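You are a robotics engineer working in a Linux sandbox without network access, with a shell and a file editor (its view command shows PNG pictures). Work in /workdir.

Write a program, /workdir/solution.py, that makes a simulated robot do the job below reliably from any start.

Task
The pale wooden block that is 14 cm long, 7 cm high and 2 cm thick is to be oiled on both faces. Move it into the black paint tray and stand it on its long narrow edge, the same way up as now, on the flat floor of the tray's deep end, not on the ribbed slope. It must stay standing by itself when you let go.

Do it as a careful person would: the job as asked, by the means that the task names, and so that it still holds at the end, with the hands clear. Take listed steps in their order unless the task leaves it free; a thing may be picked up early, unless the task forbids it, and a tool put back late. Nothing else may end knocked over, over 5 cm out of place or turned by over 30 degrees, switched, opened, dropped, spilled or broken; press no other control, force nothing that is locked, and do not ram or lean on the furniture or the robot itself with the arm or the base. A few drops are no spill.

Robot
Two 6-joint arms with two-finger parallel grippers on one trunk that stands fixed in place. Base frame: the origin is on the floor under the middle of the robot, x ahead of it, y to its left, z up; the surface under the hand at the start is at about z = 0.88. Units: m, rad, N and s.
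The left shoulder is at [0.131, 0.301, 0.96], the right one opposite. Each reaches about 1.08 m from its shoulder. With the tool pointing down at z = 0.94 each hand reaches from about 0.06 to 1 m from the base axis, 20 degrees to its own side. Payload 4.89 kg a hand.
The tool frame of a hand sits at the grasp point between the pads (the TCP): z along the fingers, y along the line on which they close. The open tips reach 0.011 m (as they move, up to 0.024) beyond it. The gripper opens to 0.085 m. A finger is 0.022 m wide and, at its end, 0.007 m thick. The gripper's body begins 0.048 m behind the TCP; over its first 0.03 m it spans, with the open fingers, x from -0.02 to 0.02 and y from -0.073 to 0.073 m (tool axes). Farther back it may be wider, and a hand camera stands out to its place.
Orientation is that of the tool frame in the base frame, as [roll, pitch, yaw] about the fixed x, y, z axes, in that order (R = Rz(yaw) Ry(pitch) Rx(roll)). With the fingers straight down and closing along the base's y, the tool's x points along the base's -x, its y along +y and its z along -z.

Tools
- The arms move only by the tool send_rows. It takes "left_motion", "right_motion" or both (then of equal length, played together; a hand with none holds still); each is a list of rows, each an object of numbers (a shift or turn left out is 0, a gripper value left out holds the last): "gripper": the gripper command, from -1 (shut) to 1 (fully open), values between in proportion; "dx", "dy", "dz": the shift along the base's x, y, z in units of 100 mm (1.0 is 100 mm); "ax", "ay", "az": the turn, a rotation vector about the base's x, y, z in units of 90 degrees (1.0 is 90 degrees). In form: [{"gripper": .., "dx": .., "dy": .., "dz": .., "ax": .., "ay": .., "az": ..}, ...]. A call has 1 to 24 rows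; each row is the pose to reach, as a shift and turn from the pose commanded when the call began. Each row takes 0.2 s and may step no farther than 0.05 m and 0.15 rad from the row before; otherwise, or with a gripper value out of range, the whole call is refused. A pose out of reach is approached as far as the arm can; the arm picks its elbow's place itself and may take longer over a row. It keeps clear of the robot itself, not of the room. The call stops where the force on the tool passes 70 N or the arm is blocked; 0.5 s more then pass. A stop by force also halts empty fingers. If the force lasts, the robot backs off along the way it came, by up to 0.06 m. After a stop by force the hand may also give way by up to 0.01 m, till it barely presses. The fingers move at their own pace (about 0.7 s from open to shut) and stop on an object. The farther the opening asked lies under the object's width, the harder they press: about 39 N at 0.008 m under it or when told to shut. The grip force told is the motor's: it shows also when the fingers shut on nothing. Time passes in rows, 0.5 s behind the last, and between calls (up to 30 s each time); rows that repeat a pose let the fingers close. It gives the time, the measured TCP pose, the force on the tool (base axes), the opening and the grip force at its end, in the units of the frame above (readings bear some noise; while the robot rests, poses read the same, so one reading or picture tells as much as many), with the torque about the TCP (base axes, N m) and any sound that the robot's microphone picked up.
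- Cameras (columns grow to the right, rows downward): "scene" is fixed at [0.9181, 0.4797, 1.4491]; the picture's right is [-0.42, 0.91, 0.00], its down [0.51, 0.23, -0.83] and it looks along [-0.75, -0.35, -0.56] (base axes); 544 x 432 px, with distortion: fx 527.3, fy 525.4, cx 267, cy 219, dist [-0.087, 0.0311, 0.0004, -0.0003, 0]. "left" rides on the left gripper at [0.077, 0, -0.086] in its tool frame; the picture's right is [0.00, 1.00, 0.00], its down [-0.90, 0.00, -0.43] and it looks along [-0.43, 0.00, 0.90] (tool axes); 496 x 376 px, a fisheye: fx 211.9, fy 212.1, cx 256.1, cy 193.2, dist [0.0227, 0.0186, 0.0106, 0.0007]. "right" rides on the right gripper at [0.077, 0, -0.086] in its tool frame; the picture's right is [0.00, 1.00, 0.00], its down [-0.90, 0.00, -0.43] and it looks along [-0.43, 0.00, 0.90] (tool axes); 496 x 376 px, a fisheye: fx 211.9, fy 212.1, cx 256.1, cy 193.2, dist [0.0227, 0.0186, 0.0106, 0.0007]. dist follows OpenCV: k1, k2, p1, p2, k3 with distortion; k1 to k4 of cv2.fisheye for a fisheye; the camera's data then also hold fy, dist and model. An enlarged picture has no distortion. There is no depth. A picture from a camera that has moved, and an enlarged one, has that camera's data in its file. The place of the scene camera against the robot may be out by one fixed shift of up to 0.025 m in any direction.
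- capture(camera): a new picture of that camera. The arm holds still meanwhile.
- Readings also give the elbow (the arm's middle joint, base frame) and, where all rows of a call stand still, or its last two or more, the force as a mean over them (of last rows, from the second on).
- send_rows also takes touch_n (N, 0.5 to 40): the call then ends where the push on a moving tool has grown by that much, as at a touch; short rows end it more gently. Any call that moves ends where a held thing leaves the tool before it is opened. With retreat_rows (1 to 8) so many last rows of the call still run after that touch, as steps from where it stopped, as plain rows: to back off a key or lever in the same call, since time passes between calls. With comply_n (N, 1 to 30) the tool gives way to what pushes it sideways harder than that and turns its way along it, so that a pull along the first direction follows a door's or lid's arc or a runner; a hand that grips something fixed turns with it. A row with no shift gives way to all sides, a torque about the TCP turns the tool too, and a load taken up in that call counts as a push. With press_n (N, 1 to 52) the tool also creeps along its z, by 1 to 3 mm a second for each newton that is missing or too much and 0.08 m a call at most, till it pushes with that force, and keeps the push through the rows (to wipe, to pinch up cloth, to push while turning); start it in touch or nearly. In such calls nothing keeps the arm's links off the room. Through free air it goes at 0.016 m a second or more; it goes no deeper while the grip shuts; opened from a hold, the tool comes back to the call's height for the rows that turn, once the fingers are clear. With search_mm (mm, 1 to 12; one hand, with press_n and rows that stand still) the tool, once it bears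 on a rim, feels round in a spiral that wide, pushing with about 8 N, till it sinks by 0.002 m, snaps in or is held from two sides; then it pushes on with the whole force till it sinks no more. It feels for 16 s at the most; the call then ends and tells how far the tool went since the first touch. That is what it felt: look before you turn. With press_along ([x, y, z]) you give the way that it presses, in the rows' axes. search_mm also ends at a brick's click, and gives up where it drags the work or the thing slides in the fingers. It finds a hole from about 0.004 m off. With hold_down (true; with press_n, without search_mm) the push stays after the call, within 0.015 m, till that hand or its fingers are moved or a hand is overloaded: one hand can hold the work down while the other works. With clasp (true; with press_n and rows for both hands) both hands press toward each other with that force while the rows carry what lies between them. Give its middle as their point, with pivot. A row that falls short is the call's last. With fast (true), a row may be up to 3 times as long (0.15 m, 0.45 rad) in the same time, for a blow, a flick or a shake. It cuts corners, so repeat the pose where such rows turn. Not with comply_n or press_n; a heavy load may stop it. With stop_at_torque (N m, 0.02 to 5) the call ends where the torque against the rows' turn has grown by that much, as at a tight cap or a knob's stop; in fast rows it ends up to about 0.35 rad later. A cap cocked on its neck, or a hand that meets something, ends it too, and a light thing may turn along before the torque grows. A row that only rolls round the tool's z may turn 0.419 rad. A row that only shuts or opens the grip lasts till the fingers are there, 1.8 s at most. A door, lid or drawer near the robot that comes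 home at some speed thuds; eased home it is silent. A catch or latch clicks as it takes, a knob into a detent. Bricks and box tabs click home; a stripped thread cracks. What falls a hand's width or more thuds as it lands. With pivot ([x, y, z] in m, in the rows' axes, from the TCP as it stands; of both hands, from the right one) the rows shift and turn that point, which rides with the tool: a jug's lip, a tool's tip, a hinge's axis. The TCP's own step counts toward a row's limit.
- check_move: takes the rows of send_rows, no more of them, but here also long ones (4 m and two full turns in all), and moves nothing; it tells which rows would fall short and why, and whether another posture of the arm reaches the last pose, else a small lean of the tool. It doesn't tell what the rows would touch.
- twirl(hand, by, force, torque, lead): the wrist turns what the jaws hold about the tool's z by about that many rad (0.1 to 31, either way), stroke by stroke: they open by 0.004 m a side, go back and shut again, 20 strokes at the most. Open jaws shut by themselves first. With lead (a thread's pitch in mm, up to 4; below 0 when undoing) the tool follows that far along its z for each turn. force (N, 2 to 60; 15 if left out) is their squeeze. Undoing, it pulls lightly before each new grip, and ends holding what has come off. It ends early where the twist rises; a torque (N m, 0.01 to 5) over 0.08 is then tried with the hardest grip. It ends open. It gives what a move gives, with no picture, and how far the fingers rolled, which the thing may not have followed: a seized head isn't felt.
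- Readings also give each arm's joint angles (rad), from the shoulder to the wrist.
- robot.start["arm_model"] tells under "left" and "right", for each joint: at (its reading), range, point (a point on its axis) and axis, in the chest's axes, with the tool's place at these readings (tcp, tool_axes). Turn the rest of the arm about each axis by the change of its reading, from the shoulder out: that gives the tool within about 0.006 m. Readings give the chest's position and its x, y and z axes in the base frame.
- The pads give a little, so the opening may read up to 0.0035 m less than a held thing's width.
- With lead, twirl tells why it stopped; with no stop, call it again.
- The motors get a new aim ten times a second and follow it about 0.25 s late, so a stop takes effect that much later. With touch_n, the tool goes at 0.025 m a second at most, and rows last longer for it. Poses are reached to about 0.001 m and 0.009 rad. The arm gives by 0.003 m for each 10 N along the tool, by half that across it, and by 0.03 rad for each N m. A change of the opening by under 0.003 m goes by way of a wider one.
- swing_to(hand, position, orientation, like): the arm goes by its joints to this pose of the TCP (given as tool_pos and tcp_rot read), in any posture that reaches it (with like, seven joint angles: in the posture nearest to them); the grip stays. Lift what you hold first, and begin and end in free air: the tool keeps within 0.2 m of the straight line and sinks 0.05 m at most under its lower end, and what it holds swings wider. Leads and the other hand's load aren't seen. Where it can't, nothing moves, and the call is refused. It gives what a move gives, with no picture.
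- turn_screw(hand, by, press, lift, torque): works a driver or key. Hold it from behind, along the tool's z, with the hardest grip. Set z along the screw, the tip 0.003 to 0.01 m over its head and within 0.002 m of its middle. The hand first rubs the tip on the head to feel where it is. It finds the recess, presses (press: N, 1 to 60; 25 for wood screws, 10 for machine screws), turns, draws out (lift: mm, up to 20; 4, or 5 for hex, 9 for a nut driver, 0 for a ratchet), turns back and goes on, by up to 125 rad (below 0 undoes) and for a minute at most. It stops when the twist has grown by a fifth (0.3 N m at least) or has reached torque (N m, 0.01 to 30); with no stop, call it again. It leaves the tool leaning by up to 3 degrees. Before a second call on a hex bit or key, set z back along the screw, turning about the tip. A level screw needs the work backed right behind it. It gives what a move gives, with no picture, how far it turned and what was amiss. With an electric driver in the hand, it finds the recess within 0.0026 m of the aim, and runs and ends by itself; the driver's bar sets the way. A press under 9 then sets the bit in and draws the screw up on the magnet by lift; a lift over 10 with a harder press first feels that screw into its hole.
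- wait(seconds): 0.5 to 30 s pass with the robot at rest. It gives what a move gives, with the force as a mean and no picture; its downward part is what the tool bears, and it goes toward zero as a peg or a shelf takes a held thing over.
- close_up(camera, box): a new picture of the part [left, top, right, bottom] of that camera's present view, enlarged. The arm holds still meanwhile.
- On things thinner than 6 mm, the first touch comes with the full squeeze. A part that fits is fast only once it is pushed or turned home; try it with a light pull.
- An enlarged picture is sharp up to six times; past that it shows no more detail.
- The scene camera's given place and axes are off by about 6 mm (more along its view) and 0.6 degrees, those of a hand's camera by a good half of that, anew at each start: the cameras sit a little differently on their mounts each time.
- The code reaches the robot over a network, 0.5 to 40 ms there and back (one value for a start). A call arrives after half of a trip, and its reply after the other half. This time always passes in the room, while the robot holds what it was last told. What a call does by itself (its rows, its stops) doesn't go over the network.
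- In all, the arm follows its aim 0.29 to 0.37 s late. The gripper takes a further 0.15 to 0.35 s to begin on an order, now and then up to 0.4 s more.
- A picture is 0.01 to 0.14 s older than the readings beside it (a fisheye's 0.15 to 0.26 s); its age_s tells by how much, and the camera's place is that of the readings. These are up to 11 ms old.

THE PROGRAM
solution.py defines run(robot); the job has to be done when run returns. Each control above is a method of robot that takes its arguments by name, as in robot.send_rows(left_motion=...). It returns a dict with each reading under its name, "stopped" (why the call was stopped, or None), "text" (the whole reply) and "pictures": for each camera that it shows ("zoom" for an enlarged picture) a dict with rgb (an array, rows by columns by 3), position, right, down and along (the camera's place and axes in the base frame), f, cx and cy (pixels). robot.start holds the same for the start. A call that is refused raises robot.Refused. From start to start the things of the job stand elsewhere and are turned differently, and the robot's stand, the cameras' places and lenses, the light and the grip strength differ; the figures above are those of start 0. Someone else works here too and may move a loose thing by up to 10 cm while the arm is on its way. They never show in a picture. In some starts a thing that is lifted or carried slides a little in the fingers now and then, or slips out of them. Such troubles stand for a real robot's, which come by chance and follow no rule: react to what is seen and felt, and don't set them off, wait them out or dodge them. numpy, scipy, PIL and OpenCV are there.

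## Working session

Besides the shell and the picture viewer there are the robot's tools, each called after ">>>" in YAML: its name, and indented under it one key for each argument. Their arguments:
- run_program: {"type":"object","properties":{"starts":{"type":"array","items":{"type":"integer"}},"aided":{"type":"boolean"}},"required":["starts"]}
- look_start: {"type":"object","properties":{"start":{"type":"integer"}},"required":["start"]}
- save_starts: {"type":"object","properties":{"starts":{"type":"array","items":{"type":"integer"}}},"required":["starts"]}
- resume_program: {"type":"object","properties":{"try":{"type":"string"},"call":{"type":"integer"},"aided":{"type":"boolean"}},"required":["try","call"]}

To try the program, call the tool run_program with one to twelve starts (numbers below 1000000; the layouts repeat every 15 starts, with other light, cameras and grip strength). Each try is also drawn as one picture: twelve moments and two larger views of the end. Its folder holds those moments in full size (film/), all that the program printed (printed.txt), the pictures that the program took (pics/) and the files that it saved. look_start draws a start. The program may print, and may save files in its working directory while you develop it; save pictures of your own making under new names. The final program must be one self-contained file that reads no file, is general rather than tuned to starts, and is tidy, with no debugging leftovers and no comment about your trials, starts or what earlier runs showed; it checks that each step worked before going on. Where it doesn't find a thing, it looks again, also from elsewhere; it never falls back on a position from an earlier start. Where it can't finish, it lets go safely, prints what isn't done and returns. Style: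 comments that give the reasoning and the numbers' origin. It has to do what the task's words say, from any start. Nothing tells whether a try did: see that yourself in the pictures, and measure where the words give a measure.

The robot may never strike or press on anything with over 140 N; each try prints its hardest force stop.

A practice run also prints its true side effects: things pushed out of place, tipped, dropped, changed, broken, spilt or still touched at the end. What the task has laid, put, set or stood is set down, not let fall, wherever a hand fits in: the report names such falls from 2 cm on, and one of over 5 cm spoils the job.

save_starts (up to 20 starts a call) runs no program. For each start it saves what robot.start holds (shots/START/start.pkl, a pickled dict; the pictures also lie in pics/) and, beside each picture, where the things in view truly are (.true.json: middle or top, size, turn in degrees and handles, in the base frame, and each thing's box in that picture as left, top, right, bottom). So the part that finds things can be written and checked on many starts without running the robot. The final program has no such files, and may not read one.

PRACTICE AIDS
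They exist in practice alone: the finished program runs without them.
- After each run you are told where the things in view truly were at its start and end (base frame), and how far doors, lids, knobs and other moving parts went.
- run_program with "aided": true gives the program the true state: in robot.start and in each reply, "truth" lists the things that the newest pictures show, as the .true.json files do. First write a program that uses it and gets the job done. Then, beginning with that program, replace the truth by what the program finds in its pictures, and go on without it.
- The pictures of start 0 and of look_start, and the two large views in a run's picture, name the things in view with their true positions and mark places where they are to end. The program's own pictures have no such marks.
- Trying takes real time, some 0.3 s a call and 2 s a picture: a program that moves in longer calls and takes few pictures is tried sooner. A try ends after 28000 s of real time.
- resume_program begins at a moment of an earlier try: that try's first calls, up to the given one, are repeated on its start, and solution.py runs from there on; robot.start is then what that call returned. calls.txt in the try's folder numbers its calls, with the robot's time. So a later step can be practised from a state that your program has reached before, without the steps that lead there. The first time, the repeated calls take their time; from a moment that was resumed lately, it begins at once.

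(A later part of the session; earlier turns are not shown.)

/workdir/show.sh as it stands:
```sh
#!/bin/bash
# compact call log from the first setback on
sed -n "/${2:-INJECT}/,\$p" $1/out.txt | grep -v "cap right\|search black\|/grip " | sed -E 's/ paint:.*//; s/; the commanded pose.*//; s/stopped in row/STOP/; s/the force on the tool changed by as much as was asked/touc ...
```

```bash
cd /workdir && cat src/z_dev.py dev_inject.py; ./show.sh runs/013_start150 | head -150
```

```text
# ---- development wrapper
import pickle as _pickle, sys as _sys, traceback as _tb, time as _time
_run = run
_LOG = []
_OUT = []
_TRUTH = {}
def _note(*a):
    _OUT.append(" ".join(str(x) for x in a))
def _rec(tag, rep):
    t = rep.get("truth")
    if t:
        for x in (t["things"] if isinstance(t, dict) else t):
            _TRUTH[x["name"] + ("top" if "top" in x else "")] = x
    _LOG.append((tag, dict(rep)))
def _tr():
    return " ".join(f"{k[:5]}:{_TRUTH[k]['centre']},{_TRUTH[k]['yaw']},t{_TRUTH[k].get('tilt')}" for k in ("maple offcut", "paint tray") if k in _TRUTH)
class _Spy:
    def __init__(s, r):
        s._r = r; s.start = r.start; s.Refused = r.Refused; _rec("start", r.start); s.n = 0
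    def __getattr__(s, name):
        def f(**kw):
            rep = getattr(s._r, name)(**kw); s.n += 1
            tag = "/".join(fr.name for fr in _tb.extract_stack() if fr.name not in ("f", "run", "_run", "attempt", "<module>", "_send", "<listcomp>", "w") and fr.filename == _tb.extract_stack()[-1].filename)
            _rec(tag, rep)
            if name == "capture":
                _note(s.n, "  cap", kw["camera"], _tr())
            else:
                hs = [h for h in SIDE if h + "_motion" in kw] or list(SIDE)
                extra = [l[:110] for l in rep["text"].split("\n") if not l.startswith(("left", "right", "chest", "t:"))]
                _note(s.n, rep.get("t"), tag, *[f"{h[0]}{rep[h + '_tool_pos']} F{rep[h + '_wrist_force']} g{rep[h + '_finger_gap']}" for h in hs if h + "_tool_pos" in rep], *extra)
            return rep
        return f
def _fmt(p):
    return None if p is None else f"{np.round(p.pos, 4).tolist()} yaw {np.degrees(p.yaw):.1f} up {np.round(p.axes[:, 2], 2).tolist()}"
_search = Solid.search
def w(self, *a, **k):
    t = _time.process_time(); r = _search(self, *a, **k)
    _note("      search", self.colour, _fmt(r[0]), "q", round(float(r[1]), 2), f"{_time.process_time() - t:.1f}s")
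    return r
Solid.search = w
_th = Job.track_held
def w(self, *a, **k):
    r = _th(self, *a, **k)
    _note("      held", np.round(self.held.pos, 4).tolist(), "up", np.round(self.held.axes[:, 2], 3).tolist(), "block", _fmt(self.block))
    return r
Job.track_held = w
_cg = Job.choose_grasp
def w(self):
    h, g, roomy = _cg(self)
    _note("      grasp", h, np.round(g.pose.pos, 3).tolist(), "gap", g.gap, "w", g.width, "room", round(float(clearance(self.tray, self.block @ g.pose, g.gap)), 4), "block", _fmt(self.block), "local", np.round(self.tray.local(self.block.pos), 3).tolist())
    return h, g, roomy
Job.choose_grasp = w
_rb = ribbing
def ribbing(*a):
    r = _rb(*a); _note("      ribbing", round(float(r), 2)); return r
_print = print
def print(*a):
    _note("PRINT", *a); _print(*a)
def run(robot):
    try:
        _run(_Spy(robot))
        _print("TRUTH", _tr())
    finally:
        _pickle.dump(_LOG, open("log.pkl", "wb")); open("out.txt", "w").write("\n".join(_OUT) + "\n")

# ---- development only: let the block go on the way over the tray
import os as _os
_rng = np.random.default_rng(int(_os.environ.get("SEED", 0)) or None)
_DROPS = [1]
_JOB = []
_init = Job.__init__
def w(self, *a):
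    _init(self, *a); _JOB.append(self)
Job.__init__ = w
_send0 = Hands._send
_at = [None]
def _send(self, call):
    job = _JOB[-1]; h = job.holder
    if _DROPS[0] and h and len(call) == 2 and "touch_n" not in call and job.goal(h) is not None:
        tool = self.tool(h); goal = job.goal(h).pos
        rows = call[h + "_motion"]
        P = np.array([tool.pos + 0.1 * np.array([r["dx"], r["dy"], r["dz"]]) for r in rows])
        left = np.linalg.norm((P - goal)[:, :2], axis=1)
        if _at[0] is None:
            line = goal + unit((tool.pos - goal) * (1, 1, 0)) * np.arange(0, 0.5, 0.005)[:, None]
            loc = np.abs(job.tray.local(line))
            entry = 0.005 * np.sum((loc[:, 0] < 0.17 + 0.04) & (loc[:, 1] < 0.14 + 0.04))
            _at[0] = _rng.uniform(0.02, entry)
        hit = np.nonzero(left < _at[0])[0]
        if len(hit):
            k = hit[0]; _DROPS[0] -= 1; _at[0] = None
            _note("INJECT at", np.round(P[k], 3), "tray-local", np.round(job.tray.local(P[k]), 3))
            for key in call:
                call[key] = (call[key] + [dict(call[key][-1]) for _ in range(4)])[:min(k + 5, 24)]
            call[h + "_motion"][k]["gripper"] = -0.35
            _send0(self, call); _send0(self, {h + "_motion": [{"gripper": -1.0}]})
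            return "the held thing left the tool"
    return _send0(self, call)
Hands._send = _send
INJECT at [0.459 0.056 1.075] tray-local [-0.122  0.021  0.162]
65 103.8 hand_over/travel l[0.478, 0.009, 1.085] F[0.5, -0.1, -0.8] g0.069 
66 104.8 hand_over/travel l[0.478, 0.009, 1.085] F[-0.4, 0.0, -1.9] g0.069
PRINT Setback: the block slipped out of the fingers.
67 110.1 park l[0.419, 0.260, 1.085] F[0.9, -0.5, -1.8] g0.069 
68 115.6 park l[0.419, 0.259, 0.974] F[0.4, 0.5, -0.9] g0.069
69 119.8 park l[0.420, 0.261, 0.896] F[0.4, -0.3, -0.7] g0.069 STOP 18 (left hand): touch
71 123.8 park/withdraw l[0.419, 0.260, 1.016] F[-0.6, 0.2, -0.5] g0.085
73 127.6 inspect/travel l[0.522, 0.330, 1.160] F[0.7, -0.3, -0.4] g0.085 
74   cap left maple:[0.458, 0.261, 0.889],180.0,t90
75 129.7 inspect/travel l[0.521, 0.190, 1.159] F[-0.8, -0.1, -0.2] g0.085 
76   cap left maple:[0.458, 0.261, 0.889],180.0,t90
      search wood [0.459, 0.237, 0.871] yaw -0.5 up [0.0, 0.0, 1.0] q 0.58 0.2s
77 132.1 inspect/travel l[0.610, 0.261, 1.120] F[0.4, 0.0, 0.0] g0.085 
78   cap left maple:[0.458, 0.261, 0.889],180.0,t90
      search wood [0.460, 0.260, 0.888] yaw -0.2 up [-0.0, -0.98, -0.2] q 1.0 19.6s
      grasp left [-0.04, 0.01, 0.0] gap 0.085 w 0.07 room 0.009 block [0.460, 0.260, 0.889] yaw -0.1 up [-0.0, -1.0, 0.0] local [-0.326, 0.007, -0.023]
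79 154.5 pick/close_in/travel l[0.419, 0.261, 1.055] F[-0.6, 0.0, -0.2] g0.085 
80   cap left maple:[0.458, 0.261, 0.889],180.0,t90
      search wood [0.461, 0.261, 0.888] yaw -0.6 up [-0.01, -1.0, 0.0] q 1.0 0.1s
81 156.3 pick/close_in/travel l[0.421, 0.262, 0.985] F[-0.3, -0.2, -0.1] g0.085 
82   cap left maple:[0.458, 0.261, 0.889],180.0,t90
      search wood [0.461, 0.260, 0.889] yaw -0.2 up [-0.0, -1.0, -0.0] q 1.0 0.2s
84 158.9 pick l[0.421, 0.260, 0.984] F[0.0, -0.4, -0.2] g0.085
85 164.1 pick l[0.420, 0.260, 0.890] F[-0.1, -0.4, 1.9] g0.085 STOP 23 (left hand): touch
86 165.6 pick l[0.421, 0.261, 0.896] F[-0.2, 0.7, 0.1] g0.085
88   cap left maple:[0.458, 0.261, 0.89],180.0,t90
      search wood [0.461, 0.260, 0.889] yaw -0.4 up [-0.01, -1.0, 0.0] q 1.0 0.0s
89 170.1 hand_over/lift l[0.422, 0.261, 0.971] F[-0.1, 0.0, 0.5] g0.0 STOP 9 (left hand): the held thing left the tool
PRINT Setback: the block slipped out of the fingers.
91 174.1 clear_hands/withdraw l[0.421, 0.260, 1.091] F[0.8, 0.0, 0.1] g0.019
93 177.8 inspect/travel l[0.521, 0.331, 1.157] F[0.5, -0.4, -0.1] g0.085 
94   cap left maple:[0.456, 0.26, 0.889],180.0,t90
95 180.0 inspect/travel l[0.520, 0.189, 1.161] F[0.2, 0.1, 0.4] g0.085 
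96   cap left maple:[0.456, 0.26, 0.889],180.0,t90
      search wood [0.458, 0.237, 0.871] yaw 179.3 up [0.0, 0.0, 1.0] q 0.58 0.2s
97 182.4 inspect/travel l[0.613, 0.261, 1.119] F[-0.2, -0.4, 0.5] g0.085 
98   cap left maple:[0.456, 0.26, 0.889],180.0,t90
      search wood [0.458, 0.259, 0.889] yaw -0.2 up [-0.0, -0.98, -0.18] q 1.0 17.5s
      grasp left [-0.04, 0.01, 0.0] gap 0.085 w 0.07 room 0.009 block [0.458, 0.259, 0.889] yaw -0.2 up [-0.0, -1.0, 0.0] local [-0.325, 0.006, -0.023]
99 202.5 pick/close_in/travel l[0.418, 0.26, 1.055] F[0.1, 0.1, -0.1] g0.085 
100   cap left maple:[0.456, 0.26, 0.889],180.0,t90
      search wood [0.458, 0.260, 0.888] yaw -0.2 up [-0.0, -1.0, -0.0] q 1.0 0.1s
101 204.3 pick/close_in/travel l[0.417, 0.260, 0.984] F[-0.4, -0.3, -0.2] g0.085 
102   cap left maple:[0.456, 0.26, 0.889],180.0,t90
      search wood [0.458, 0.26, 0.888] yaw -0.2 up [-0.0, -1.0, -0.0] q 1.0 0.1s
104 206.9 pick l[0.419, 0.260, 0.984] F[0.0, 0.2, -0.2] g0.085
105 212.1 pick l[0.418, 0.259, 0.890] F[0.1, -0.4, 0.6] g0.085 STOP 23 (left hand): touch
106 213.6 pick l[0.418, 0.259, 0.897] F[0.3, 0.0, 0.7] g0.085
108   cap left maple:[0.456, 0.259, 0.89],180.0,t90
      search wood [0.459, 0.259, 0.889] yaw 0.2 up [0.0, -1.0, -0.0] q 1.0 0.0s
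109 218.7 hand_over/lift l[0.419, 0.260, 1.027] F[-0.8, 0.1, -1.1] g0.07
110   cap left maple:[0.457, 0.261, 1.02],180.0,t90
      held [-0.041, -0.0, 0.008] up [-0.0, -1.0, -0.0] block [0.460, 0.261, 1.018] yaw 0.2 up [0.0, -1.0, -0.0]
111 223.5 hand_over/travel l[0.477, 0.005, 1.086] F[-0.1, -0.2, -1.0] g0.07 
112   cap left maple:[0.516, 0.0, 1.081],180.0,t45
      held [-0.040, -0.0, 0.009] up [-0.0, -1.0, 0.0] block [0.518, -0.001, 1.079] yaw -1.3 up [-0.0, -0.71, 0.71]
114 228.4 hand_over r[0.541, -0.062, 1.139] F[0.2, 1.1, 0.3] g0.044
115 232.9 hand_over r[0.543, -0.008, 1.085] F[0.0, -0.5, 0.6] g0.044
118 238.0 hand_over/withdraw l[0.477, 0.090, 1.171] F[0.2, 0.0, 0.1] g0.085
      search wood [0.515, -0.002, 1.077] yaw -1.0 up [-0.0, -0.71, 0.71] q 1.0 0.0s
121 244.4 place/travel l[0.452, 0.432, 1.197] F[0.7, 0.2, 0.8] g0.085 r[0.469, 0.034, 1.018] F[0.5, -0.1, 0.5] g0.018
122 245.7 place/travel l[0.450, 0.456, 1.199] F[0.9, -0.1, -0.5] g0.085 r[0.464, 0.037, 1.013] F[-0.3, -0.4, -0.4] g0.018
124   cap left maple:[0.437, 0.039, 1.003],176.0,t3
      held [0.027, 0.0, 0.007] up [0.042, 0.0, -0.999] block [0.437, 0.039, 1.005] yaw -4.3 up [-0.05, 0.0, 1.0]
PRINT Setback: the tray isn't where it was.
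125 247.4 park/lift r[0.464, 0.037, 1.027] F[-0.1, 0.8, 0.6] g0.018
      held [0.027, 0.0, 0.007] up [0.04, 0.0, -0.999] block [0.436, 0.039, 1.019] yaw -4.3 up [-0.05, 0.0, 1.0]
127 250.9 park l[0.451, 0.610, 1.199] F[1.0, 1.0, -0.3] g0.085 r[0.500, 0.158, 1.026] F[0.6, 0.4, -0.5] g0.018
128 256.5 park r[0.499, 0.160, 0.924] F[0.4, -0.1, 0.7] g0.018 STOP 24 (right hand): touch
130 260.3 park/withdraw r[0.500, 0.160, 1.043] F[-0.5, -0.1, 0.6] g0.039
132 264.9 find_tray/survey l[0.480, 0.329, 1.222] F[0.2, 0.2, -0.4] g0.085 
133   cap left maple:[0.473, 0.16, 0.915],180.0,t0
135 267.7 find_tray/find_deep_end/travel l[0.450, 0.358, 1.199] F[-0.5, -0.4, 0.1] g0.085 
137   cap left maple:[0.473, 0.16, 0.915],180.0,t0
      ribbing -1.65
138 271.5 inspect/travel l[0.532, 0.23, 1.158] F[0.0, 0.0, -1.0] g0.085 
139   cap left maple:[0.473, 0.16, 0.915],180.0,t0
140 273.7 inspect/travel l[0.531, 0.088, 1.161] F[-0.2, -0.4, 0.0] g0.085 
141   cap left maple:[0.473, 0.16, 0.915],180.0,t0
      search wood [0.474, 0.159, 0.915] yaw 0.4 up [0.0, 0.0, 1.0] q 1.0 0.2s
      grasp left [0.0, 0.0, 0.007] gap 0.045 w 0.019 room 0.012 block [0.474, 0.159, 0.915] yaw 0.4 up [0.0, 0.0, 1.0] local [-0.225, 0.027, 0.002]
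142 276.4 pick/close_in/travel l[0.473, 0.160, 1.055] F[-0.4, 0.3, -0.3] g0.085 
143   cap left maple:[0.473, 0.16, 0.915],180.0,t0
      search wood [0.475, 0.160, 0.913] yaw 0.6 up [0.0, -0.0, 1.0] q 1.0 0.1s
144 278.3 pick/close_in/travel l[0.476, 0.160, 0.984] F[0.9, -0.4, -0.4] g0.085 
145   cap left maple:[0.473, 0.16, 0.915],180.0,t0
      search wood [0.475, 0.16, 0.913] yaw 0.4 up [0.0, -0.0, 1.0] q 1.0 0.1s
147 281.5 pick l[0.476, 0.160, 0.985] F[0.0, 0.3, 0.4] g0.045
148 285.4 pick l[0.475, 0.16, 0.921] F[0.2, 0.6, -0.3] g0.045
150   cap left maple:[0.472, 0.16, 0.915],-179.0,t0
      search wood [0.475, 0.159, 0.915] yaw 0.5 up [-0.0, 0.0, 1.0] q 1.0 0.0s
151 289.5 place/lift l[0.475, 0.159, 1.007] F[0.1, 0.2, -0.4] g0.000 STOP 9 (left hand): the held thing left the tool
PRINT Setback: the block slipped out of the fingers.
153 293.5 clear_hands/withdraw l[0.475, 0.159, 1.127] F[0.0, -0.7, 0.3] g0.020
155 297.1 inspect/travel l[0.534, 0.230, 1.160] F[-0.2, 0.3, -0.3] g0.085 
156   cap left maple:[0.472, 0.16, 0.915],-180.0,t0
157 299.2 inspect/travel l[0.534, 0.088, 1.16] F[0.5, -0.6, 0.2] g0.085 
158   cap left maple:[0.472, 0.16, 0.915],-180.0,t0
      search wood [0.473, 0.160, 0.913] yaw 0.9 up [0.0, 0.0, 1.0] q 1.0 0.2s
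      grasp left [0.0, 0.0, 0.007] gap 0.045 w 0.019 room 0.008 block [0.473, 0.160, 0.915] yaw 0.9 up [0.0, 0.0, 1.0] local [-0.224, 0.027, 0.002]
159 301.8 pick/close_in/travel l[0.474, 0.161, 1.055] F[-0.3, 0.1, -0.7] g0.085 
160   cap left maple:[0.472, 0.16, 0.915],-180.0,t0
      search wood [0.474, 0.160, 0.913] yaw 1.0 up [0.0, -0.0, 1.0] q 1.0 0.1s
161 303.7 pick/close_in/travel l[0.474, 0.161, 0.983] F[0.6, -0.2, 0.8] g0.085 
162   cap left maple:[0.472, 0.16, 0.915],-180.0,t0
      search wood [0.475, 0.160, 0.912] yaw 1.0 up [0.0, 0.0, 1.0] q 1.0 0.1s
164 306.8 pick l[0.474, 0.160, 0.985] F[0.0, -0.7, -0.2] g0.045
165 310.7 pick l[0.475, 0.160, 0.920] F[0.5, 0.8, -0.2] g0.045
167   cap left maple:[0.472, 0.16, 0.915],-179.0,t0
      search wood [0.475, 0.161, 0.915] yaw 1.1 up [0.0, -0.0, 1.0] q 0.99 0.0s
168 315.7 place/lift l[0.475, 0.159, 1.010] F[-0.4, -0.6, -0.3] g0.0 STOP 9 (left hand): the held thing left the tool
PRINT Setback: the block slipped out of the fingers.
170 319.5 clear_hands/withdraw l[0.476, 0.16, 1.130] F[-0.2, 0.0, 0.0] g0.019
172 323.1 inspect/travel l[0.535, 0.229, 1.160] F[0.2, 0.8, -1.4] g0.085 
173   cap left maple:[0.471, 0.158, 0.915],-179.0,t0
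174 325.2 inspect/travel l[0.534, 0.090, 1.158] F[-0.4, 0.6, -0.5] g0.085 
175   cap left maple:[0.471, 0.158, 0.915],-179.0,t0
      search wood [0.472, 0.158, 0.913] yaw 1.5 up [0.0, 0.0, 1.0] q 1.0 0.2s
      grasp left [0.0, 0.0, 0.007] gap 0.045 w 0.019 room 0.004 block [0.472, 0.158, 0.915] yaw 1.5 up [0.0, 0.0, 1.0] local [-0.222, 0.026, 0.002]
176 327.9 pick/close_in/travel l[0.471, 0.158, 1.055] F[0.1, 0.8, 0.8] g0.085 
177   cap left maple:[0.471, 0.158, 0.915],-179.0,t0
      search wood [0.473, 0.159, 0.912] yaw 1.5 up [0.0, -0.0, 1.0] q 1.0 0.1s
178 329.8 pick/close_in/travel l[0.475, 0.158, 0.983] F[0.4, -0.3, 0.0] g0.085 
179   cap left maple:[0.471, 0.158, 0.915],-179.0,t0
      search wood [0.474, 0.158, 0.912] yaw 1.5 up [0.0, -0.0, 1.0] q 1.0 0.1s
181 333.0 pick l[0.473, 0.158, 0.985] F[-0.1, 0.9, -0.8] g0.045
182 336.9 pick l[0.474, 0.158, 0.922] F[-0.1, -0.1, -0.2] g0.045
184   cap left maple:[0.471, 0.158, 0.915],-178.0,t0
      search wood [0.473, 0.158, 0.915] yaw 1.8 up [0.0, -0.01, 1.0] q 0.97 0.0s
185 341.2 place/lift l[0.473, 0.159, 1.012] F[-0.5, 0.5, -1.1] g0.018
186   cap left maple:[0.47, 0.159, 1.005],-178.0,t0
      held [0.000, 0.0, 0.009] up [0.001, -0.0, -1.0] block [0.473, 0.159, 1.003] yaw 1.9 up [0.0, -0.01, 1.0]
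187 344.1 place/travel l[0.440, 0.040, 1.014] F[-0.7, -0.1, -1.6] g0.018 
188   cap left maple:[0.436, 0.041, 1.007],176.0,t0
      held [0.001, 0.0, 0.008] up [-0.004, 0.0, -1.0] block [0.439, 0.040, 1.006] yaw -3.5 up [0.0, -0.0, 1.0]
190 348.6 place l[0.436, 0.038, 0.945] F[0.4, 0.0, -0.8] g0.018
191   cap left maple:[0.433, 0.039, 0.938],176.0,t0
      held [0.000, 0.0, 0.008] up [0.005, 0.0, -1.0] block [0.436, 0.038, 0.937] yaw -3.5 up [-0.01, -0.0, 1.0]
193 351.7 place/set_down l[0.436, 0.037, 0.926] F[1.1, -0.4, 0.1] g0.018 STOP 11 (left hand): touch
194   cap left maple:[0.432, 0.038, 0.919],176.0,t0
      held [0.000, 0.0, 0.007] up [0.008, 0.0, -1.0] block [0.435, 0.037, 0.919] yaw -3.5 up [-0.01, -0.0, 1.0]
196 355.6 place/set_down/withdraw l[0.435, 0.038, 1.045] F[0.1, -0.8, 0.1] g0.039
198   cap left maple:[0.432, 0.038, 0.919],176.0,t0
PRINT Done: the block stands on the floor of the tray's deep end.
```

```bash
cd /workdir && ./show.sh runs/013_start150 "^1 " | head -75; cat runs/013_start150/printed.txt
```

```text
1 2.7 find_tray/survey l[0.479, 0.330, 1.220] F[0.4, -0.3, -0.4] g0.085 
2   cap left maple:[0.385, 0.424, 0.915],165.0,t0
4 5.6 find_tray/find_deep_end/travel l[0.451, 0.354, 1.199] F[-0.5, -0.2, 0.3] g0.085 
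6   cap left maple:[0.385, 0.424, 0.915],165.0,t0
      ribbing -1.73
7 8.1 survey l[0.479, 0.330, 1.220] F[-1.0, 0.7, -0.5] g0.085 
8   cap left maple:[0.385, 0.424, 0.915],165.0,t0
      search wood [0.384, 0.422, 0.915] yaw -15.1 up [0.0, 0.0, 1.0] q 1.0 0.6s
10 12.1 inspect/travel l[0.444, 0.492, 1.159] F[-1.0, -0.4, 0.6] g0.085 
11   cap left maple:[0.385, 0.424, 0.915],165.0,t0
12 14.2 inspect/travel l[0.443, 0.354, 1.161] F[0.0, -0.5, -0.6] g0.085 
13   cap left maple:[0.385, 0.424, 0.915],165.0,t0
      search wood [0.387, 0.422, 0.909] yaw 165.4 up [0.0, 0.0, 1.0] q 1.0 0.2s
      grasp left [0.0, 0.0, 0.007] gap 0.085 w 0.019 room 0.031 block [0.387, 0.422, 0.915] yaw 165.4 up [0.0, 0.0, 1.0] local [-0.482, -0.077, 0.002]
14 16.6 pick/close_in/travel l[0.388, 0.420, 1.054] F[0.2, -0.7, -0.2] g0.085 
15   cap left maple:[0.385, 0.424, 0.915],165.0,t0
      search wood [0.385, 0.422, 0.911] yaw 165.5 up [0.0, -0.0, 1.0] q 1.0 0.1s
16 18.5 pick/close_in/travel l[0.385, 0.422, 0.984] F[1.1, 0.4, -0.2] g0.085 
17   cap left maple:[0.385, 0.424, 0.915],165.0,t0
      search wood [0.388, 0.421, 0.910] yaw 165.6 up [0.0, -0.0, 1.0] q 1.0 0.1s
19 21.0 pick l[0.388, 0.421, 0.984] F[0.0, -0.3, 0.5] g0.085
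20 24.9 pick l[0.388, 0.421, 0.921] F[-0.1, 0.2, -0.6] g0.085
22   cap left maple:[0.385, 0.423, 0.915],166.0,t0
      search wood [0.386, 0.419, 0.912] yaw 165.9 up [0.0, 0.0, 1.0] q 0.99 0.0s
23 29.4 place/lift l[0.388, 0.421, 1.011] F[0.5, -0.4, -1.7] g0.019
24   cap left maple:[0.385, 0.423, 1.005],166.0,t0
      held [0.001, -0.0, 0.008] up [-0.006, -0.0, -1.0] block [0.387, 0.422, 1.002] yaw 165.9 up [0.0, -0.0, 1.0]
25 33.1 place/travel l[0.414, 0.226, 1.012] F[-1.1, 0.5, 0.1] g0.0 heard: thud STOP 16 (left hand): the held thing left the tool
PRINT Setback: the block slipped out of the fingers.
27 37.0 clear_hands/withdraw l[0.414, 0.227, 1.133] F[0.7, -0.9, -0.9] g0.019
29 40.9 inspect/travel l[0.465, 0.349, 1.159] F[-0.1, 0.0, 0.6] g0.085 
30   cap left maple:[0.402, 0.293, 0.915],167.0,t0
31 43.1 inspect/travel l[0.467, 0.211, 1.159] F[-0.4, -0.1, 0.2] g0.085 
32   cap left maple:[0.402, 0.293, 0.915],167.0,t0
      search wood [0.404, 0.294, 0.911] yaw 167.9 up [0.0, 0.0, 1.0] q 1.0 0.1s
      grasp left [0.0, 0.0, 0.007] gap 0.085 w 0.019 room 0.031 block [0.404, 0.294, 0.915] yaw 167.9 up [0.0, 0.0, 1.0] local [-0.355, -0.051, 0.002]
33 45.4 pick/close_in/travel l[0.403, 0.293, 1.055] F[0.4, 0.8, -0.5] g0.085 
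34   cap left maple:[0.402, 0.293, 0.915],167.0,t0
      search wood [0.407, 0.293, 0.913] yaw 167.8 up [0.0, -0.0, 1.0] q 1.0 0.1s
35 47.2 pick/close_in/travel l[0.408, 0.293, 0.985] F[-0.1, -0.6, 0.4] g0.085 
36   cap left maple:[0.402, 0.293, 0.915],167.0,t0
      search wood [0.405, 0.292, 0.911] yaw 167.7 up [-0.0, 0.0, 1.0] q 1.0 0.1s
38 49.7 pick l[0.406, 0.292, 0.985] F[0.9, -0.5, 0.1] g0.085
39 53.6 pick l[0.404, 0.292, 0.921] F[0.5, -0.2, 0.4] g0.085
41   cap left maple:[0.402, 0.293, 0.915],168.0,t0
      search wood [0.405, 0.292, 0.913] yaw 167.9 up [-0.0, -0.0, 1.0] q 0.93 0.0s
42 58.1 place/lift l[0.405, 0.292, 1.010] F[-0.7, -0.6, -0.2] g0.000
43   cap left maple:[0.412, 0.257, 0.889],169.0,t90
PRINT Setback: the block slipped out of the fingers.
45 62.0 clear_hands/withdraw l[0.405, 0.293, 1.131] F[0.4, 0.6, 0.0] g0.019
47 65.6 inspect/travel l[0.464, 0.361, 1.158] F[-0.2, -0.2, 0.4] g0.084 
48   cap left maple:[0.412, 0.257, 0.889],169.0,t90
49 67.7 inspect/travel l[0.466, 0.222, 1.159] F[0.2, 0.0, 0.4] g0.084 
50   cap left maple:[0.412, 0.257, 0.889],169.0,t90
      search wood [0.409, 0.231, 0.86] yaw 169.5 up [0.0, 0.0, 1.0] q 0.57 0.2s
51 70.1 inspect/travel l[0.555, 0.291, 1.122] F[-0.2, -0.1, 0.2] g0.084 
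52   cap left maple:[0.412, 0.257, 0.889],169.0,t90
      search wood [0.414, 0.256, 0.887] yaw 169.7 up [0.18, 0.98, 0.08] q 1.0 10.2s
      grasp left [0.04, -0.011, 0.0] gap 0.085 w 0.07 room 0.009 block [0.414, 0.256, 0.889] yaw 169.7 up [-0.18, -0.98, 0.0] local [-0.319, -0.038, -0.023]
53 82.6 pick/close_in/travel l[0.376, 0.263, 1.055] F[-0.5, -0.1, 0.2] g0.084 
54   cap left maple:[0.412, 0.257, 0.889],169.0,t90
      search wood [0.414, 0.256, 0.889] yaw 169.7 up [-0.18, -0.98, -0.0] q 1.0 0.1s
55 84.5 pick/close_in/travel l[0.374, 0.264, 0.983] F[-0.7, -0.4, -0.3] g0.084 
56   cap left maple:[0.412, 0.257, 0.889],169.0,t90
      search wood [0.415, 0.256, 0.889] yaw 169.6 up [-0.18, -0.98, -0.0] q 1.0 0.1s
58 87.1 pick l[0.376, 0.263, 0.985] F[-0.5, 0.3, 0.6] g0.084
59 92.2 pick l[0.377, 0.264, 0.890] F[0.8, 0.3, 2.0] g0.085 STOP 23 (left hand): touch
60 93.7 pick l[0.376, 0.265, 0.896] F[0.4, 0.0, 0.5] g0.084
62   cap left maple:[0.413, 0.258, 0.89],169.0,t90
      search wood [0.416, 0.257, 0.889] yaw 169.7 up [-0.18, -0.98, -0.0] q 1.0 0.0s
63 99.1 hand_over/lift l[0.375, 0.264, 1.026] F[1.0, -0.4, -0.8] g0.069
64   cap left maple:[0.412, 0.257, 1.019],169.0,t90
      held [-0.040, -0.0, 0.008] up [-0.0, -1.0, 0.0] block [0.415, 0.257, 1.018] yaw 169.7 up [-0.18, -0.98, -0.0]
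INJECT at [0.459 0.056 1.075] tray-local [-0.122  0.021  0.162]
65 103.8 hand_over/travel l[0.478, 0.009, 1.085] F[0.5, -0.1, -0.8] g0.069 
Setback: the block slipped out of the fingers.
Setback: the block slipped out of the fingers.
Setback: the block slipped out of the fingers.
Setback: the block slipped out of the fingers.
Setback: the tray isn't where it was.
Setback: the block slipped out of the fingers.
Setback: the block slipped out of the fingers.
Done: the block stands on the floor of the tray's deep end.
TRUTH maple:[0.432, 0.038, 0.919],176.0,t0 paint:[0.432, -0.063, 0.912],-94.0,t0
```

```bash
cd /workdir && grep -n "search black" runs/013_start150/out.txt; ls runs/013_start150 runs/013_start150/pics | head -100
```

```text
4:      search black [0.4307, -0.0646, 0.9125] yaw 86.2 up [0.0, 0.0, 1.0] q 0.84 0.6s
8:      search black [0.4295, -0.0638, 0.9125] yaw 85.9 up [0.0, 0.0, 1.0] q 0.76 0.3s
168:      search black [0.4657, -0.0349, 0.9125] yaw -3.9 up [0.0, 0.0, 1.0] q 0.39 0.1s
181:      search black [0.431, -0.0624, 0.9125] yaw 86.2 up [0.0, 0.0, 1.0] q 0.75 0.6s
185:      search black [0.4301, -0.0608, 0.9125] yaw 86.0 up [0.0, 0.0, 1.0] q 0.76 0.3s
191:      search black [0.4336, -0.0631, 0.9125] yaw 86.5 up [0.0, 0.0, 1.0] q 0.72 0.4s
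215:      search black [0.4333, -0.0611, 0.9125] yaw 86.5 up [0.0, 0.0, 1.0] q 0.71 0.3s
239:      search black [0.4331, -0.062, 0.9125] yaw 86.5 up [0.0, 0.0, 1.0] q 0.7 0.3s
261:      search black [0.4291, -0.0632, 0.9125] yaw 86.5 up [0.0, 0.0, 1.0] q 0.67 0.3s
266:      search black [0.4288, -0.0639, 0.9125] yaw 86.3 up [0.0, 0.0, 1.0] q 0.79 0.3s
275:      search black [0.4302, -0.0626, 0.9125] yaw 86.7 up [0.0, 0.0, 1.0] q 0.79 0.2s
runs/013_start150:
calls.txt
film
film.png
log.pkl
out.txt
pics
printed.txt
solution.py

runs/013_start150/pics:
000_left.json
000_left.png
000_right.json
000_right.png
000_scene.json
000_scene.png
002_left.json
002_left.png
003_right.json
003_right.png
006_right.json
006_right.png
007_left.json
007_left.png
009_left.json
009_left.png
010_right.json
010_right.png
013_left.json
013_left.png
015_left.json
015_left.png
017_left.json
017_left.png
020_left.json
020_left.png
026_left.json
026_left.png
028_left.json
028_left.png
036_left.json
036_left.png
038_left.json
038_left.png
041_left.json
041_left.png
043_left.json
043_left.png
049_left.json
049_left.png
051_left.json
051_left.png
058_left.json
058_left.png
060_left.json
060_left.png
062_left.json
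062_left.png
065_left.json
065_left.png
067_left.json
067_left.png
074_left.json
074_left.png
077_left.json
077_left.png
090_left.json
090_left.png
092_left.json
092_left.png
095_left.json
095_left.png
098_left.json
098_left.png
100_left.json
100_left.png
107_left.json
107_left.png
114_left.json
114_left.png
116_left.json
116_left.png
118_left.json
118_left.png
121_left.json
121_left.png
123_left.json
123_left.png
130_left.json
130_left.png
132_left.json
132_left.png
134_left.json
134_left.png
144_right.json
144_right.png
147_right.json
147_right.png
148_left.json
```

```bash
cd /workdir && python -c "
from PIL import Image
a=Image.open('runs/013_start150/pics/147_right.png');b=Image.open('runs/013_start150/pics/148_left.png')
im=Image.new('RGB',(a.width*2,a.height));im.paste(a,(0,0));im.paste(b,(a.width,0));im=im.resize((im.width*3//2,im.height*3//2));im.save('/tmp/v.png')"; cat data.py; sed -n 160,170p runs/013_start150/out.txt | cut -c1-250
```

```text
import pickle,glob,numpy as np
def load(run):
    L=pickle.load(open(run+'/log.pkl','rb')); out=[]; st={}; truth={}
    for i,(tag,rep) in enumerate(L):
        st={**st,**rep}
        t=rep.get('truth')
        if t:
            for x in (t['things'] if isinstance(t,dict) else t): truth[x['name']+('top' if 'top' in x else '')]=x
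        for c,p in rep.get('pictures',{}).items():
            out.append(dict(run=run,i=i,tag=tag,cam=c,pic=p,st=st,truth=dict(truth)))
    return out
119 238.9 hand_over/withdraw/grip l[0.4777, 0.0903, 1.1716] F[0.2, -0.3, -0.1] g0.0851
120   cap right maple:[0.516, -0.001, 1.079],179.0,t45 paint:[0.432, -0.063, 0.912],-94.0,t0
      search wood [0.5152, -0.0022, 1.0776] yaw -1.0 up [-0.0, -0.71, 0.71] q 1.0 0.0s
121 244.4 place/travel/move l[0.4529, 0.4325, 1.1973] F[0.7, 0.2, 0.8] g0.0851 r[0.4698, 0.0341, 1.0181] F[0.5, -0.1, 0.5] g0.0186
122 245.7 place/travel/move l[0.4508, 0.4562, 1.1992] F[0.9, -0.1, -0.5] g0.0851 r[0.4646, 0.037, 1.0131] F[-0.3, -0.4, -0.4] g0.0186
123   cap right maple:[0.437, 0.039, 1.003],176.0,t3 paint:[0.432, -0.063, 0.912],-94.0,t0
124   cap left maple:[0.437, 0.039, 1.003],176.0,t3 paint:[0.432, -0.063, 0.912],-94.0,t0
      held [0.0276, 0.0, 0.0076] up [0.042, 0.0, -0.999] block [0.4372, 0.039, 1.0053] yaw -4.3 up [-0.05, 0.0, 1.0]
      search black [0.4657, -0.0349, 0.9125] yaw -3.9 up [0.0, 0.0, 1.0] q 0.39 0.1s
PRINT Setback: the tray isn't where it was.
125 247.4 park/lift/move r[0.4641, 0.0373, 1.0273] F[-0.1, 0.8, 0.6] g0.0186
```

View /tmp/v.png

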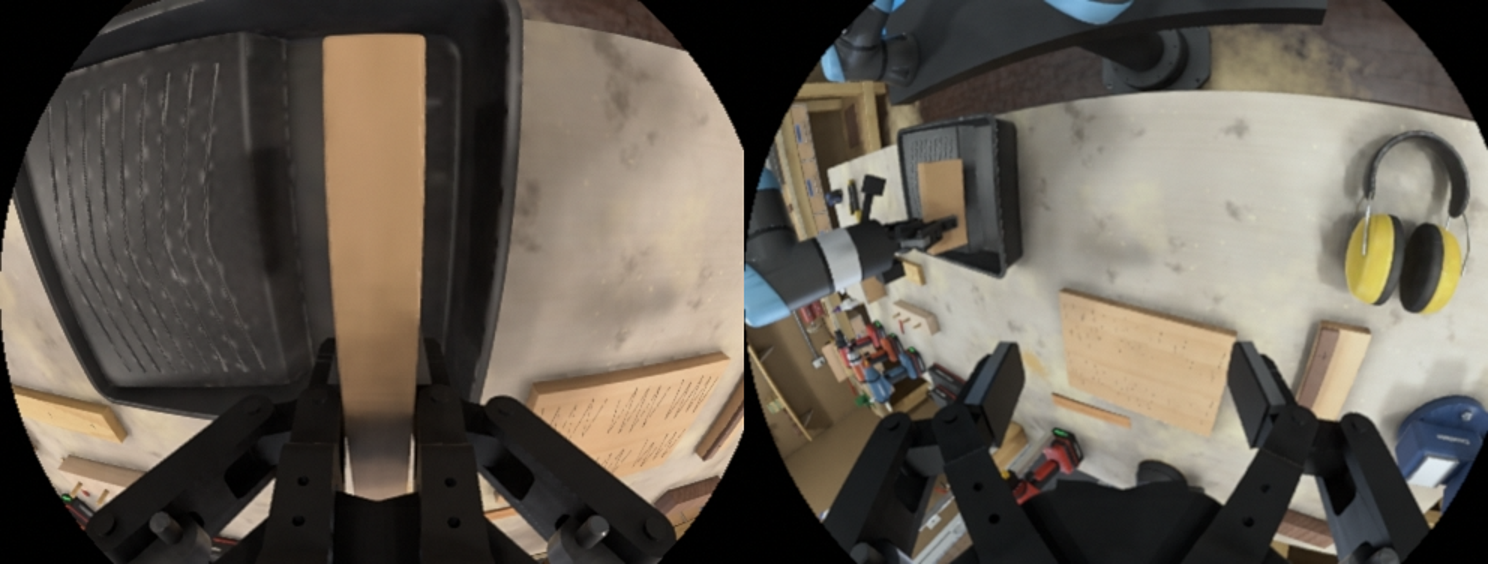

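```bash
cd /workdir && ./show.sh runs/013_start157 | head -90
```

```text
INJECT at [ 0.45  -0.011  1.013] tray-local [-0.064  0.156  0.1  ]
25 34.2 place/travel l[0.465, -0.069, 1.011] F[-0.9, -0.2, 0.2] g0.027 
26 35.4 place/travel l[0.466, -0.069, 1.011] F[-0.8, 0.6, 0.5] g0.0
PRINT Setback: the block slipped out of the fingers.
28 39.3 clear_hands/withdraw l[0.466, -0.071, 1.132] F[-0.6, -0.7, -0.3] g0.020
30 45.5 inspect/travel l[0.586, 0.474, 1.198] F[0.9, -0.2, 0.0] g0.084 
32 47.5 inspect/travel l[0.583, 0.332, 1.199] F[0.1, -0.4, 0.7] g0.084 
      search wood [0.431, 0.004, 0.952] yaw 117.4 up [0.0, 0.0, 1.0] q 0.79 0.2s
34 49.8 inspect/travel l[0.578, 0.406, 1.200] F[0.0, -0.5, -0.3] g0.084 
      search wood [0.430, 0.006, 0.948] yaw 117.7 up [0.33, -0.6, -0.73] q 1.0 2.0s
      grasp left [0.0, 0.0, 0.007] gap 0.085 w 0.019 room 0.057 block [0.430, 0.006, 0.951] yaw 118.0 up [-0.33, 0.61, 0.72] local [-0.073, 0.179, 0.039]
36 56.2 pick/close_in/travel l[0.386, 0.089, 1.051] F[-0.2, 0.3, -0.4] g0.084 
37   cap left maple:[0.431, 0.006, 0.954],-63.0,t44
      search wood [0.432, 0.002, 0.955] yaw 117.4 up [-0.33, 0.61, 0.72] q 0.96 0.1s
      grasp right [-0.05, 0.0, 0.0] gap 0.045 w 0.019 room 0.026 block [0.432, 0.002, 0.954] yaw 108.3 up [-0.54, 0.64, 0.55] local [-0.073, 0.174, 0.042]
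38 60.2 pick/close_in/travel l[0.581, 0.324, 1.200] F[0.7, 0.0, -0.6] g0.084 
      search wood [0.430, 0.005, 0.959] yaw 116.4 up [-0.37, 0.62, 0.69] q 1.0 0.1s
      grasp left [0.0, 0.0, 0.007] gap 0.085 w 0.019 room 0.056 block [0.430, 0.005, 0.949] yaw 121.4 up [-0.31, 0.59, 0.75] local [-0.074, 0.177, 0.037]
40 64.0 pick/close_in/travel l[0.386, 0.085, 1.052] F[0.3, -0.3, -0.1] g0.084 
41   cap left maple:[0.431, 0.006, 0.954],-63.0,t44
      search wood [0.429, 0.003, 0.955] yaw 117.6 up [-0.28, 0.61, 0.75] q 0.97 0.1s
42 65.9 pick/close_in/travel l[0.407, 0.049, 0.996] F[-0.7, -0.1, 0.0] g0.084 
43   cap left maple:[0.431, 0.006, 0.954],-63.0,t44
      search wood [0.433, 0.001, 0.955] yaw 118.4 up [-0.38, 0.65, 0.66] q 0.87 0.2s
      grasp right [-0.05, 0.0, 0.0] gap 0.045 w 0.019 room 0.019 block [0.433, 0.001, 0.951] yaw 141.3 up [-0.29, 0.71, 0.65] local [-0.073, 0.173, 0.039]
44 71.5 pick/close_in/travel l[0.577, 0.331, 1.192] F[-0.4, -0.8, -0.1] g0.084 
45 72.6 pick/close_in/travel l[0.583, 0.341, 1.199] F[-0.4, -0.6, -0.3] g0.084 
      search wood [0.424, 0.010, 0.948] yaw 117.1 up [-0.34, 0.63, 0.7] q 1.0 0.2s
      grasp left [0.0, 0.0, 0.007] gap 0.085 w 0.019 room 0.044 block [0.424, 0.010, 0.948] yaw 135.0 up [-0.21, 0.62, 0.75] local [-0.076, 0.185, 0.035]
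47 78.3 pick/close_in/travel l[0.399, 0.103, 1.057] F[-0.3, -0.1, -0.1] g0.084 
48 79.4 pick/close_in/travel l[0.394, 0.096, 1.051] F[-0.9, 0.9, 0.4] g0.084 
49   cap left maple:[0.431, 0.006, 0.954],-63.0,t44
      search wood [0.430, 0.001, 0.955] yaw 117.3 up [-0.25, 0.61, 0.75] q 0.94 0.1s
PRINT Setback: the block doesn't stay put.
50 83.6 inspect/travel l[0.491, 0.071, 1.160] F[1.1, 0.1, -0.5] g0.084 
51   cap left maple:[0.431, 0.006, 0.954],-63.0,t44
52 85.7 inspect/travel l[0.488, -0.069, 1.160] F[0.3, -0.1, 1.0] g0.084 
53   cap left maple:[0.431, 0.006, 0.954],-63.0,t44
      search wood [0.431, 0.003, 0.951] yaw 117.6 up [0.0, 0.0, 1.0] q 0.76 0.1s
54 88.1 inspect/travel l[0.582, 0.001, 1.118] F[0.2, 0.2, 0.1] g0.084 
55   cap left maple:[0.431, 0.006, 0.954],-63.0,t44
      search wood [0.431, 0.004, 0.950] yaw -62.3 up [0.34, -0.6, -0.73] q 1.0 1.8s
      grasp right [0.05, 0.0, 0.0] gap 0.045 w 0.019 room 0.017 block [0.431, 0.004, 0.951] yaw -70.9 up [-0.57, 0.49, 0.66] local [-0.07, 0.181, 0.038]
56 94.0 pick/close_in/travel l[0.582, 0.305, 1.201] F[0.6, 0.3, 0.2] g0.084 
      search wood [0.431, 0.009, 0.948] yaw -62.9 up [-0.34, 0.6, 0.72] q 1.0 0.1s
58 95.8 pick/close_in/travel l[0.584, 0.353, 1.199] F[-0.1, 0.8, 0.2] g0.084 
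      search wood [0.442, 0.014, 0.967] yaw -89.3 up [-0.56, 0.47, 0.68] q 0.72 0.1s
PRINT Setback: the block isn't where it was.
61 99.2 clear_hands/withdraw 
63 103.5 inspect/travel l[0.491, 0.078, 1.161] F[-1.3, 0.9, 0.0] g0.084 
64   cap left maple:[0.431, 0.006, 0.954],-63.0,t44
65 105.6 inspect/travel l[0.491, -0.060, 1.159] F[0.2, -0.1, 0.3] g0.084 
66   cap left maple:[0.431, 0.006, 0.954],-63.0,t44
      search wood [0.431, 0.005, 0.954] yaw 117.6 up [0.0, 0.0, 1.0] q 0.78 0.2s
67 108.2 inspect/travel l[0.579, 0.011, 1.119] F[0.4, -0.7, -0.4] g0.084 
68   cap left maple:[0.431, 0.006, 0.954],-63.0,t44
      search wood [0.431, 0.005, 0.951] yaw -62.5 up [0.34, -0.6, -0.72] q 1.0 2.2s
      grasp right [0.05, 0.0, 0.0] gap 0.045 w 0.019 room 0.017 block [0.431, 0.005, 0.951] yaw -71.2 up [-0.57, 0.49, 0.66] local [-0.07, 0.181, 0.039]
69 114.4 pick/close_in/travel l[0.582, 0.303, 1.199] F[1.1, -0.3, -0.3] g0.084 
      search wood [0.430, 0.009, 0.948] yaw -63.0 up [-0.34, 0.6, 0.72] q 1.0 0.1s
71 116.2 pick/close_in/travel l[0.585, 0.353, 1.200] F[0.3, -0.3, -0.3] g0.084 
      search wood [0.431, 0.008, 0.949] yaw -63.0 up [-0.34, 0.6, 0.72] q 1.0 0.1s
74 119.4 pick r[0.460, -0.067, 1.023] F[-0.7, -0.3, 0.0] g0.045
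75 123.3 pick r[0.442, -0.026, 0.983] F[0.1, 1.0, 0.0] g0.045
      search wood [0.427, 0.015, 0.947] yaw -69.7 up [-0.53, 0.47, 0.7] q 0.91 0.0s
78 128.5 hand_over/lift r[0.444, -0.026, 1.116] F[0.4, 0.1, -1.3] g0.018
      held [-0.001, -0.0, 0.067] up [1.0, 0.0, 0.019] block [0.427, 0.02, 1.070] yaw -70.1 up [-0.53, 0.48, 0.69]
80 130.0 hand_over/lift r[0.444, -0.026, 1.129] F[0.6, 0.6, -0.6] g0.018
      held [-0.001, -0.0, 0.067] up [1.0, 0.0, 0.017] block [0.427, 0.020, 1.083] yaw -70.3 up [-0.53, 0.48, 0.69]
82 133.1 hand_over/travel l[0.581, 0.372, 1.199] F[0.5, -0.6, -0.1] g0.084 r[0.519, -0.047, 1.128] F[-0.1, 0.2, -1.3] g0.018
      held [-0.000, 0.0, 0.055] up [1.0, 0.0, -0.003] block [0.519, -0.008, 1.088] yaw -90.0 up [-0.01, 0.7, 0.72]
85 138.9 hand_over l[0.518, 0.049, 1.154] F[-0.9, -0.4, -0.4] g0.044
86 143.5 hand_over l[0.519, -0.007, 1.094] F[-0.7, -0.2, 0.3] g0.044
89 148.7 hand_over/withdraw r[0.520, -0.133, 1.213] F[-0.3, -0.2, -0.8] g0.039
91   cap left maple:[0.52, -0.012, 1.096],-90.0,t43
      search wood [0.519, -0.016, 1.095] yaw -90.0 up [-0.0, 0.7, 0.72] q 1.0 0.0s
92 155.9 place/travel l[0.496, -0.126, 1.029] F[-0.7, -0.2, -0.4] g0.018 
93 158.1 place/travel l[0.490, -0.158, 1.011] F[-0.2, -0.3, 0.3] g0.018 
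94   cap left maple:[0.493, -0.163, 1.01],-60.0,t1
      held [-0.007, -0.0, 0.004] up [-0.021, 0.0, -1.0] block [0.494, -0.165, 1.007] yaw -59.8 up [0.01, -0.02, 1.0]
96 162.7 place l[0.490, -0.163, 0.940] F[-0.6, -0.7, 1.0] g0.018
97   cap left maple:[0.493, -0.168, 0.939],-61.0,t1
      held [-0.007, -0.0, 0.004] up [-0.018, 0.0, -1.0] block [0.494, -0.170, 0.936] yaw -61.3 up [-0.0, 0.0, 1.0]
99 165.8 place/set_down l[0.490, -0.163, 0.920] F[0.0, -0.6, 0.0] g0.018 STOP 11 (left hand): touch
100   cap left maple:[0.493, -0.168, 0.919],-61.0,t0
      held [-0.007, -0.0, 0.003] up [-0.028, 0.0, -1.0] block [0.493, -0.17, 0.917] yaw -61.3 up [0.0, -0.01, 1.0]
102 169.8 place/set_down/withdraw l[0.489, -0.160, 1.040] F[0.7, 0.2, -0.4] g0.038
104   cap left maple:[0.493, -0.168, 0.919],-61.0,t0
PRINT Done: the block stands on the floor of the tray's deep end.
```

```bash
cd /workdir && grep -B3 -A6 "PRINT Set" runs/013_start156/out.txt | grep -v "cap right\|/grip " | cut -c1-200
```

```text
INJECT at [0.429 0.037 1.012] tray-local [-0.153  0.02   0.1  ]
25 32.6 place/travel/move l[0.4182, 0.2332, 1.0112] F[-0.2, 0.0, 0.4] g0.0 r[0.4739, -0.5296, 1.2005] F[0.7, 0.3, 0.4] g0.0853 heard: thud stopped in row 9 (left hand): the held thing left the tool; t
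26 33.5 place/travel/move l[0.4182, 0.2333, 1.0115] F[0.7, 0.1, 0.8] g0.0
PRINT Setback: the block slipped out of the fingers.
28 37.1 clear_hands/withdraw/move l[0.4192, 0.2333, 1.1315] F[-0.7, 0.1, 0.6] g0.0199
30 41.0 find_block/inspect/travel/move l[0.4764, 0.3567, 1.1583] F[0.3, -0.2, 0.1] g0.0851 r[0.4745, -0.53, 1.1988] F[-0.3, 0.3, -0.2] g0.0853
31   cap left maple:[0.415, 0.3, 0.915],-162.0,t0 paint:[0.477, -0.109, 0.912],-65.0,t0
32 43.1 find_block/inspect/travel/move l[0.4743, 0.2174, 1.1611] F[0.3, 0.1, 0.8] g0.0851 r[0.4748, -0.53, 1.201] F[0.3, 0.2, -0.2] g0.0853
--
42   cap left maple:[0.415, 0.301, 0.915],-161.0,t0 paint:[0.477, -0.109, 0.912],-65.0,t0
      search wood [0.4128, 0.3014, 0.9149] yaw 18.9 up [0.0, -0.0, 1.0] q 1.0 0.0s
43 57.8 place/lift/move l[0.415, 0.301, 1.0113] F[0.9, 0.3, 0.2] g0.0001 stopped in row 9 (left hand): the held thing left the tool; the commanded pose is now the measured one
PRINT Setback: the block slipped out of the fingers.
45 61.6 clear_hands/withdraw/move l[0.4159, 0.3006, 1.1304] F[0.6, -0.5, -0.4] g0.02
47 65.1 find_block/inspect/travel/move l[0.4739, 0.371, 1.161] F[0.7, -0.4, -0.6] g0.085 r[0.4744, -0.5311, 1.2007] F[0.1, 0.8, -0.4] g0.0853
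48   cap left maple:[0.413, 0.299, 0.915],-160.0,t0 paint:[0.477, -0.109, 0.912],-65.0,t0
49 67.2 find_block/inspect/travel/move l[0.4714, 0.2306, 1.1612] F[1.2, -0.1, 0.5] g0.085 r[0.4748, -0.5302, 1.1984] F[-0.3, -0.4, -1.2] g0.0853
--
61   cap left maple:[0.414, 0.298, 1.004],-159.0,t0 paint:[0.477, -0.109, 0.912],-65.0,t0
      held [-0.0013, 0.0, 0.0079] up [-0.002, 0.0, -1.0] block [0.4135, 0.2976, 1.003] yaw 20.9 up [0.0, 0.0, 1.0]
62 85.3 place/travel/move l[0.4213, 0.1344, 1.0123] F[-0.4, 1.1, 0.1] g0.0001 r[0.4737, -0.5293, 1.2006] F[0.1, 0.9, 1.4] g0.0853 stopped in row 14 (left hand): the held thing left the tool; the comma
PRINT Setback: the block slipped out of the fingers.
64 89.0 clear_hands/withdraw/move l[0.4231, 0.1336, 1.133] F[-0.2, 0.0, 0.1] g0.0202
66 92.7 find_block/inspect/travel/move l[0.4766, 0.2603, 1.1603] F[1.0, 1.0, 0.0] g0.0848 r[0.474, -0.53, 1.1999] F[0.1, 0.6, -0.7] g0.0853
67   cap left maple:[0.418, 0.202, 0.915],-158.0,t0 paint:[0.477, -0.109, 0.912],-65.0,t0
68 94.8 find_block/inspect/travel/move l[0.4822, 0.1176, 1.1594] F[-0.5, -0.3, 0.3] g0.0848 r[0.4759, -0.5298, 1.1999] F[-0.2, -0.4, -0.8] g0.0853
```

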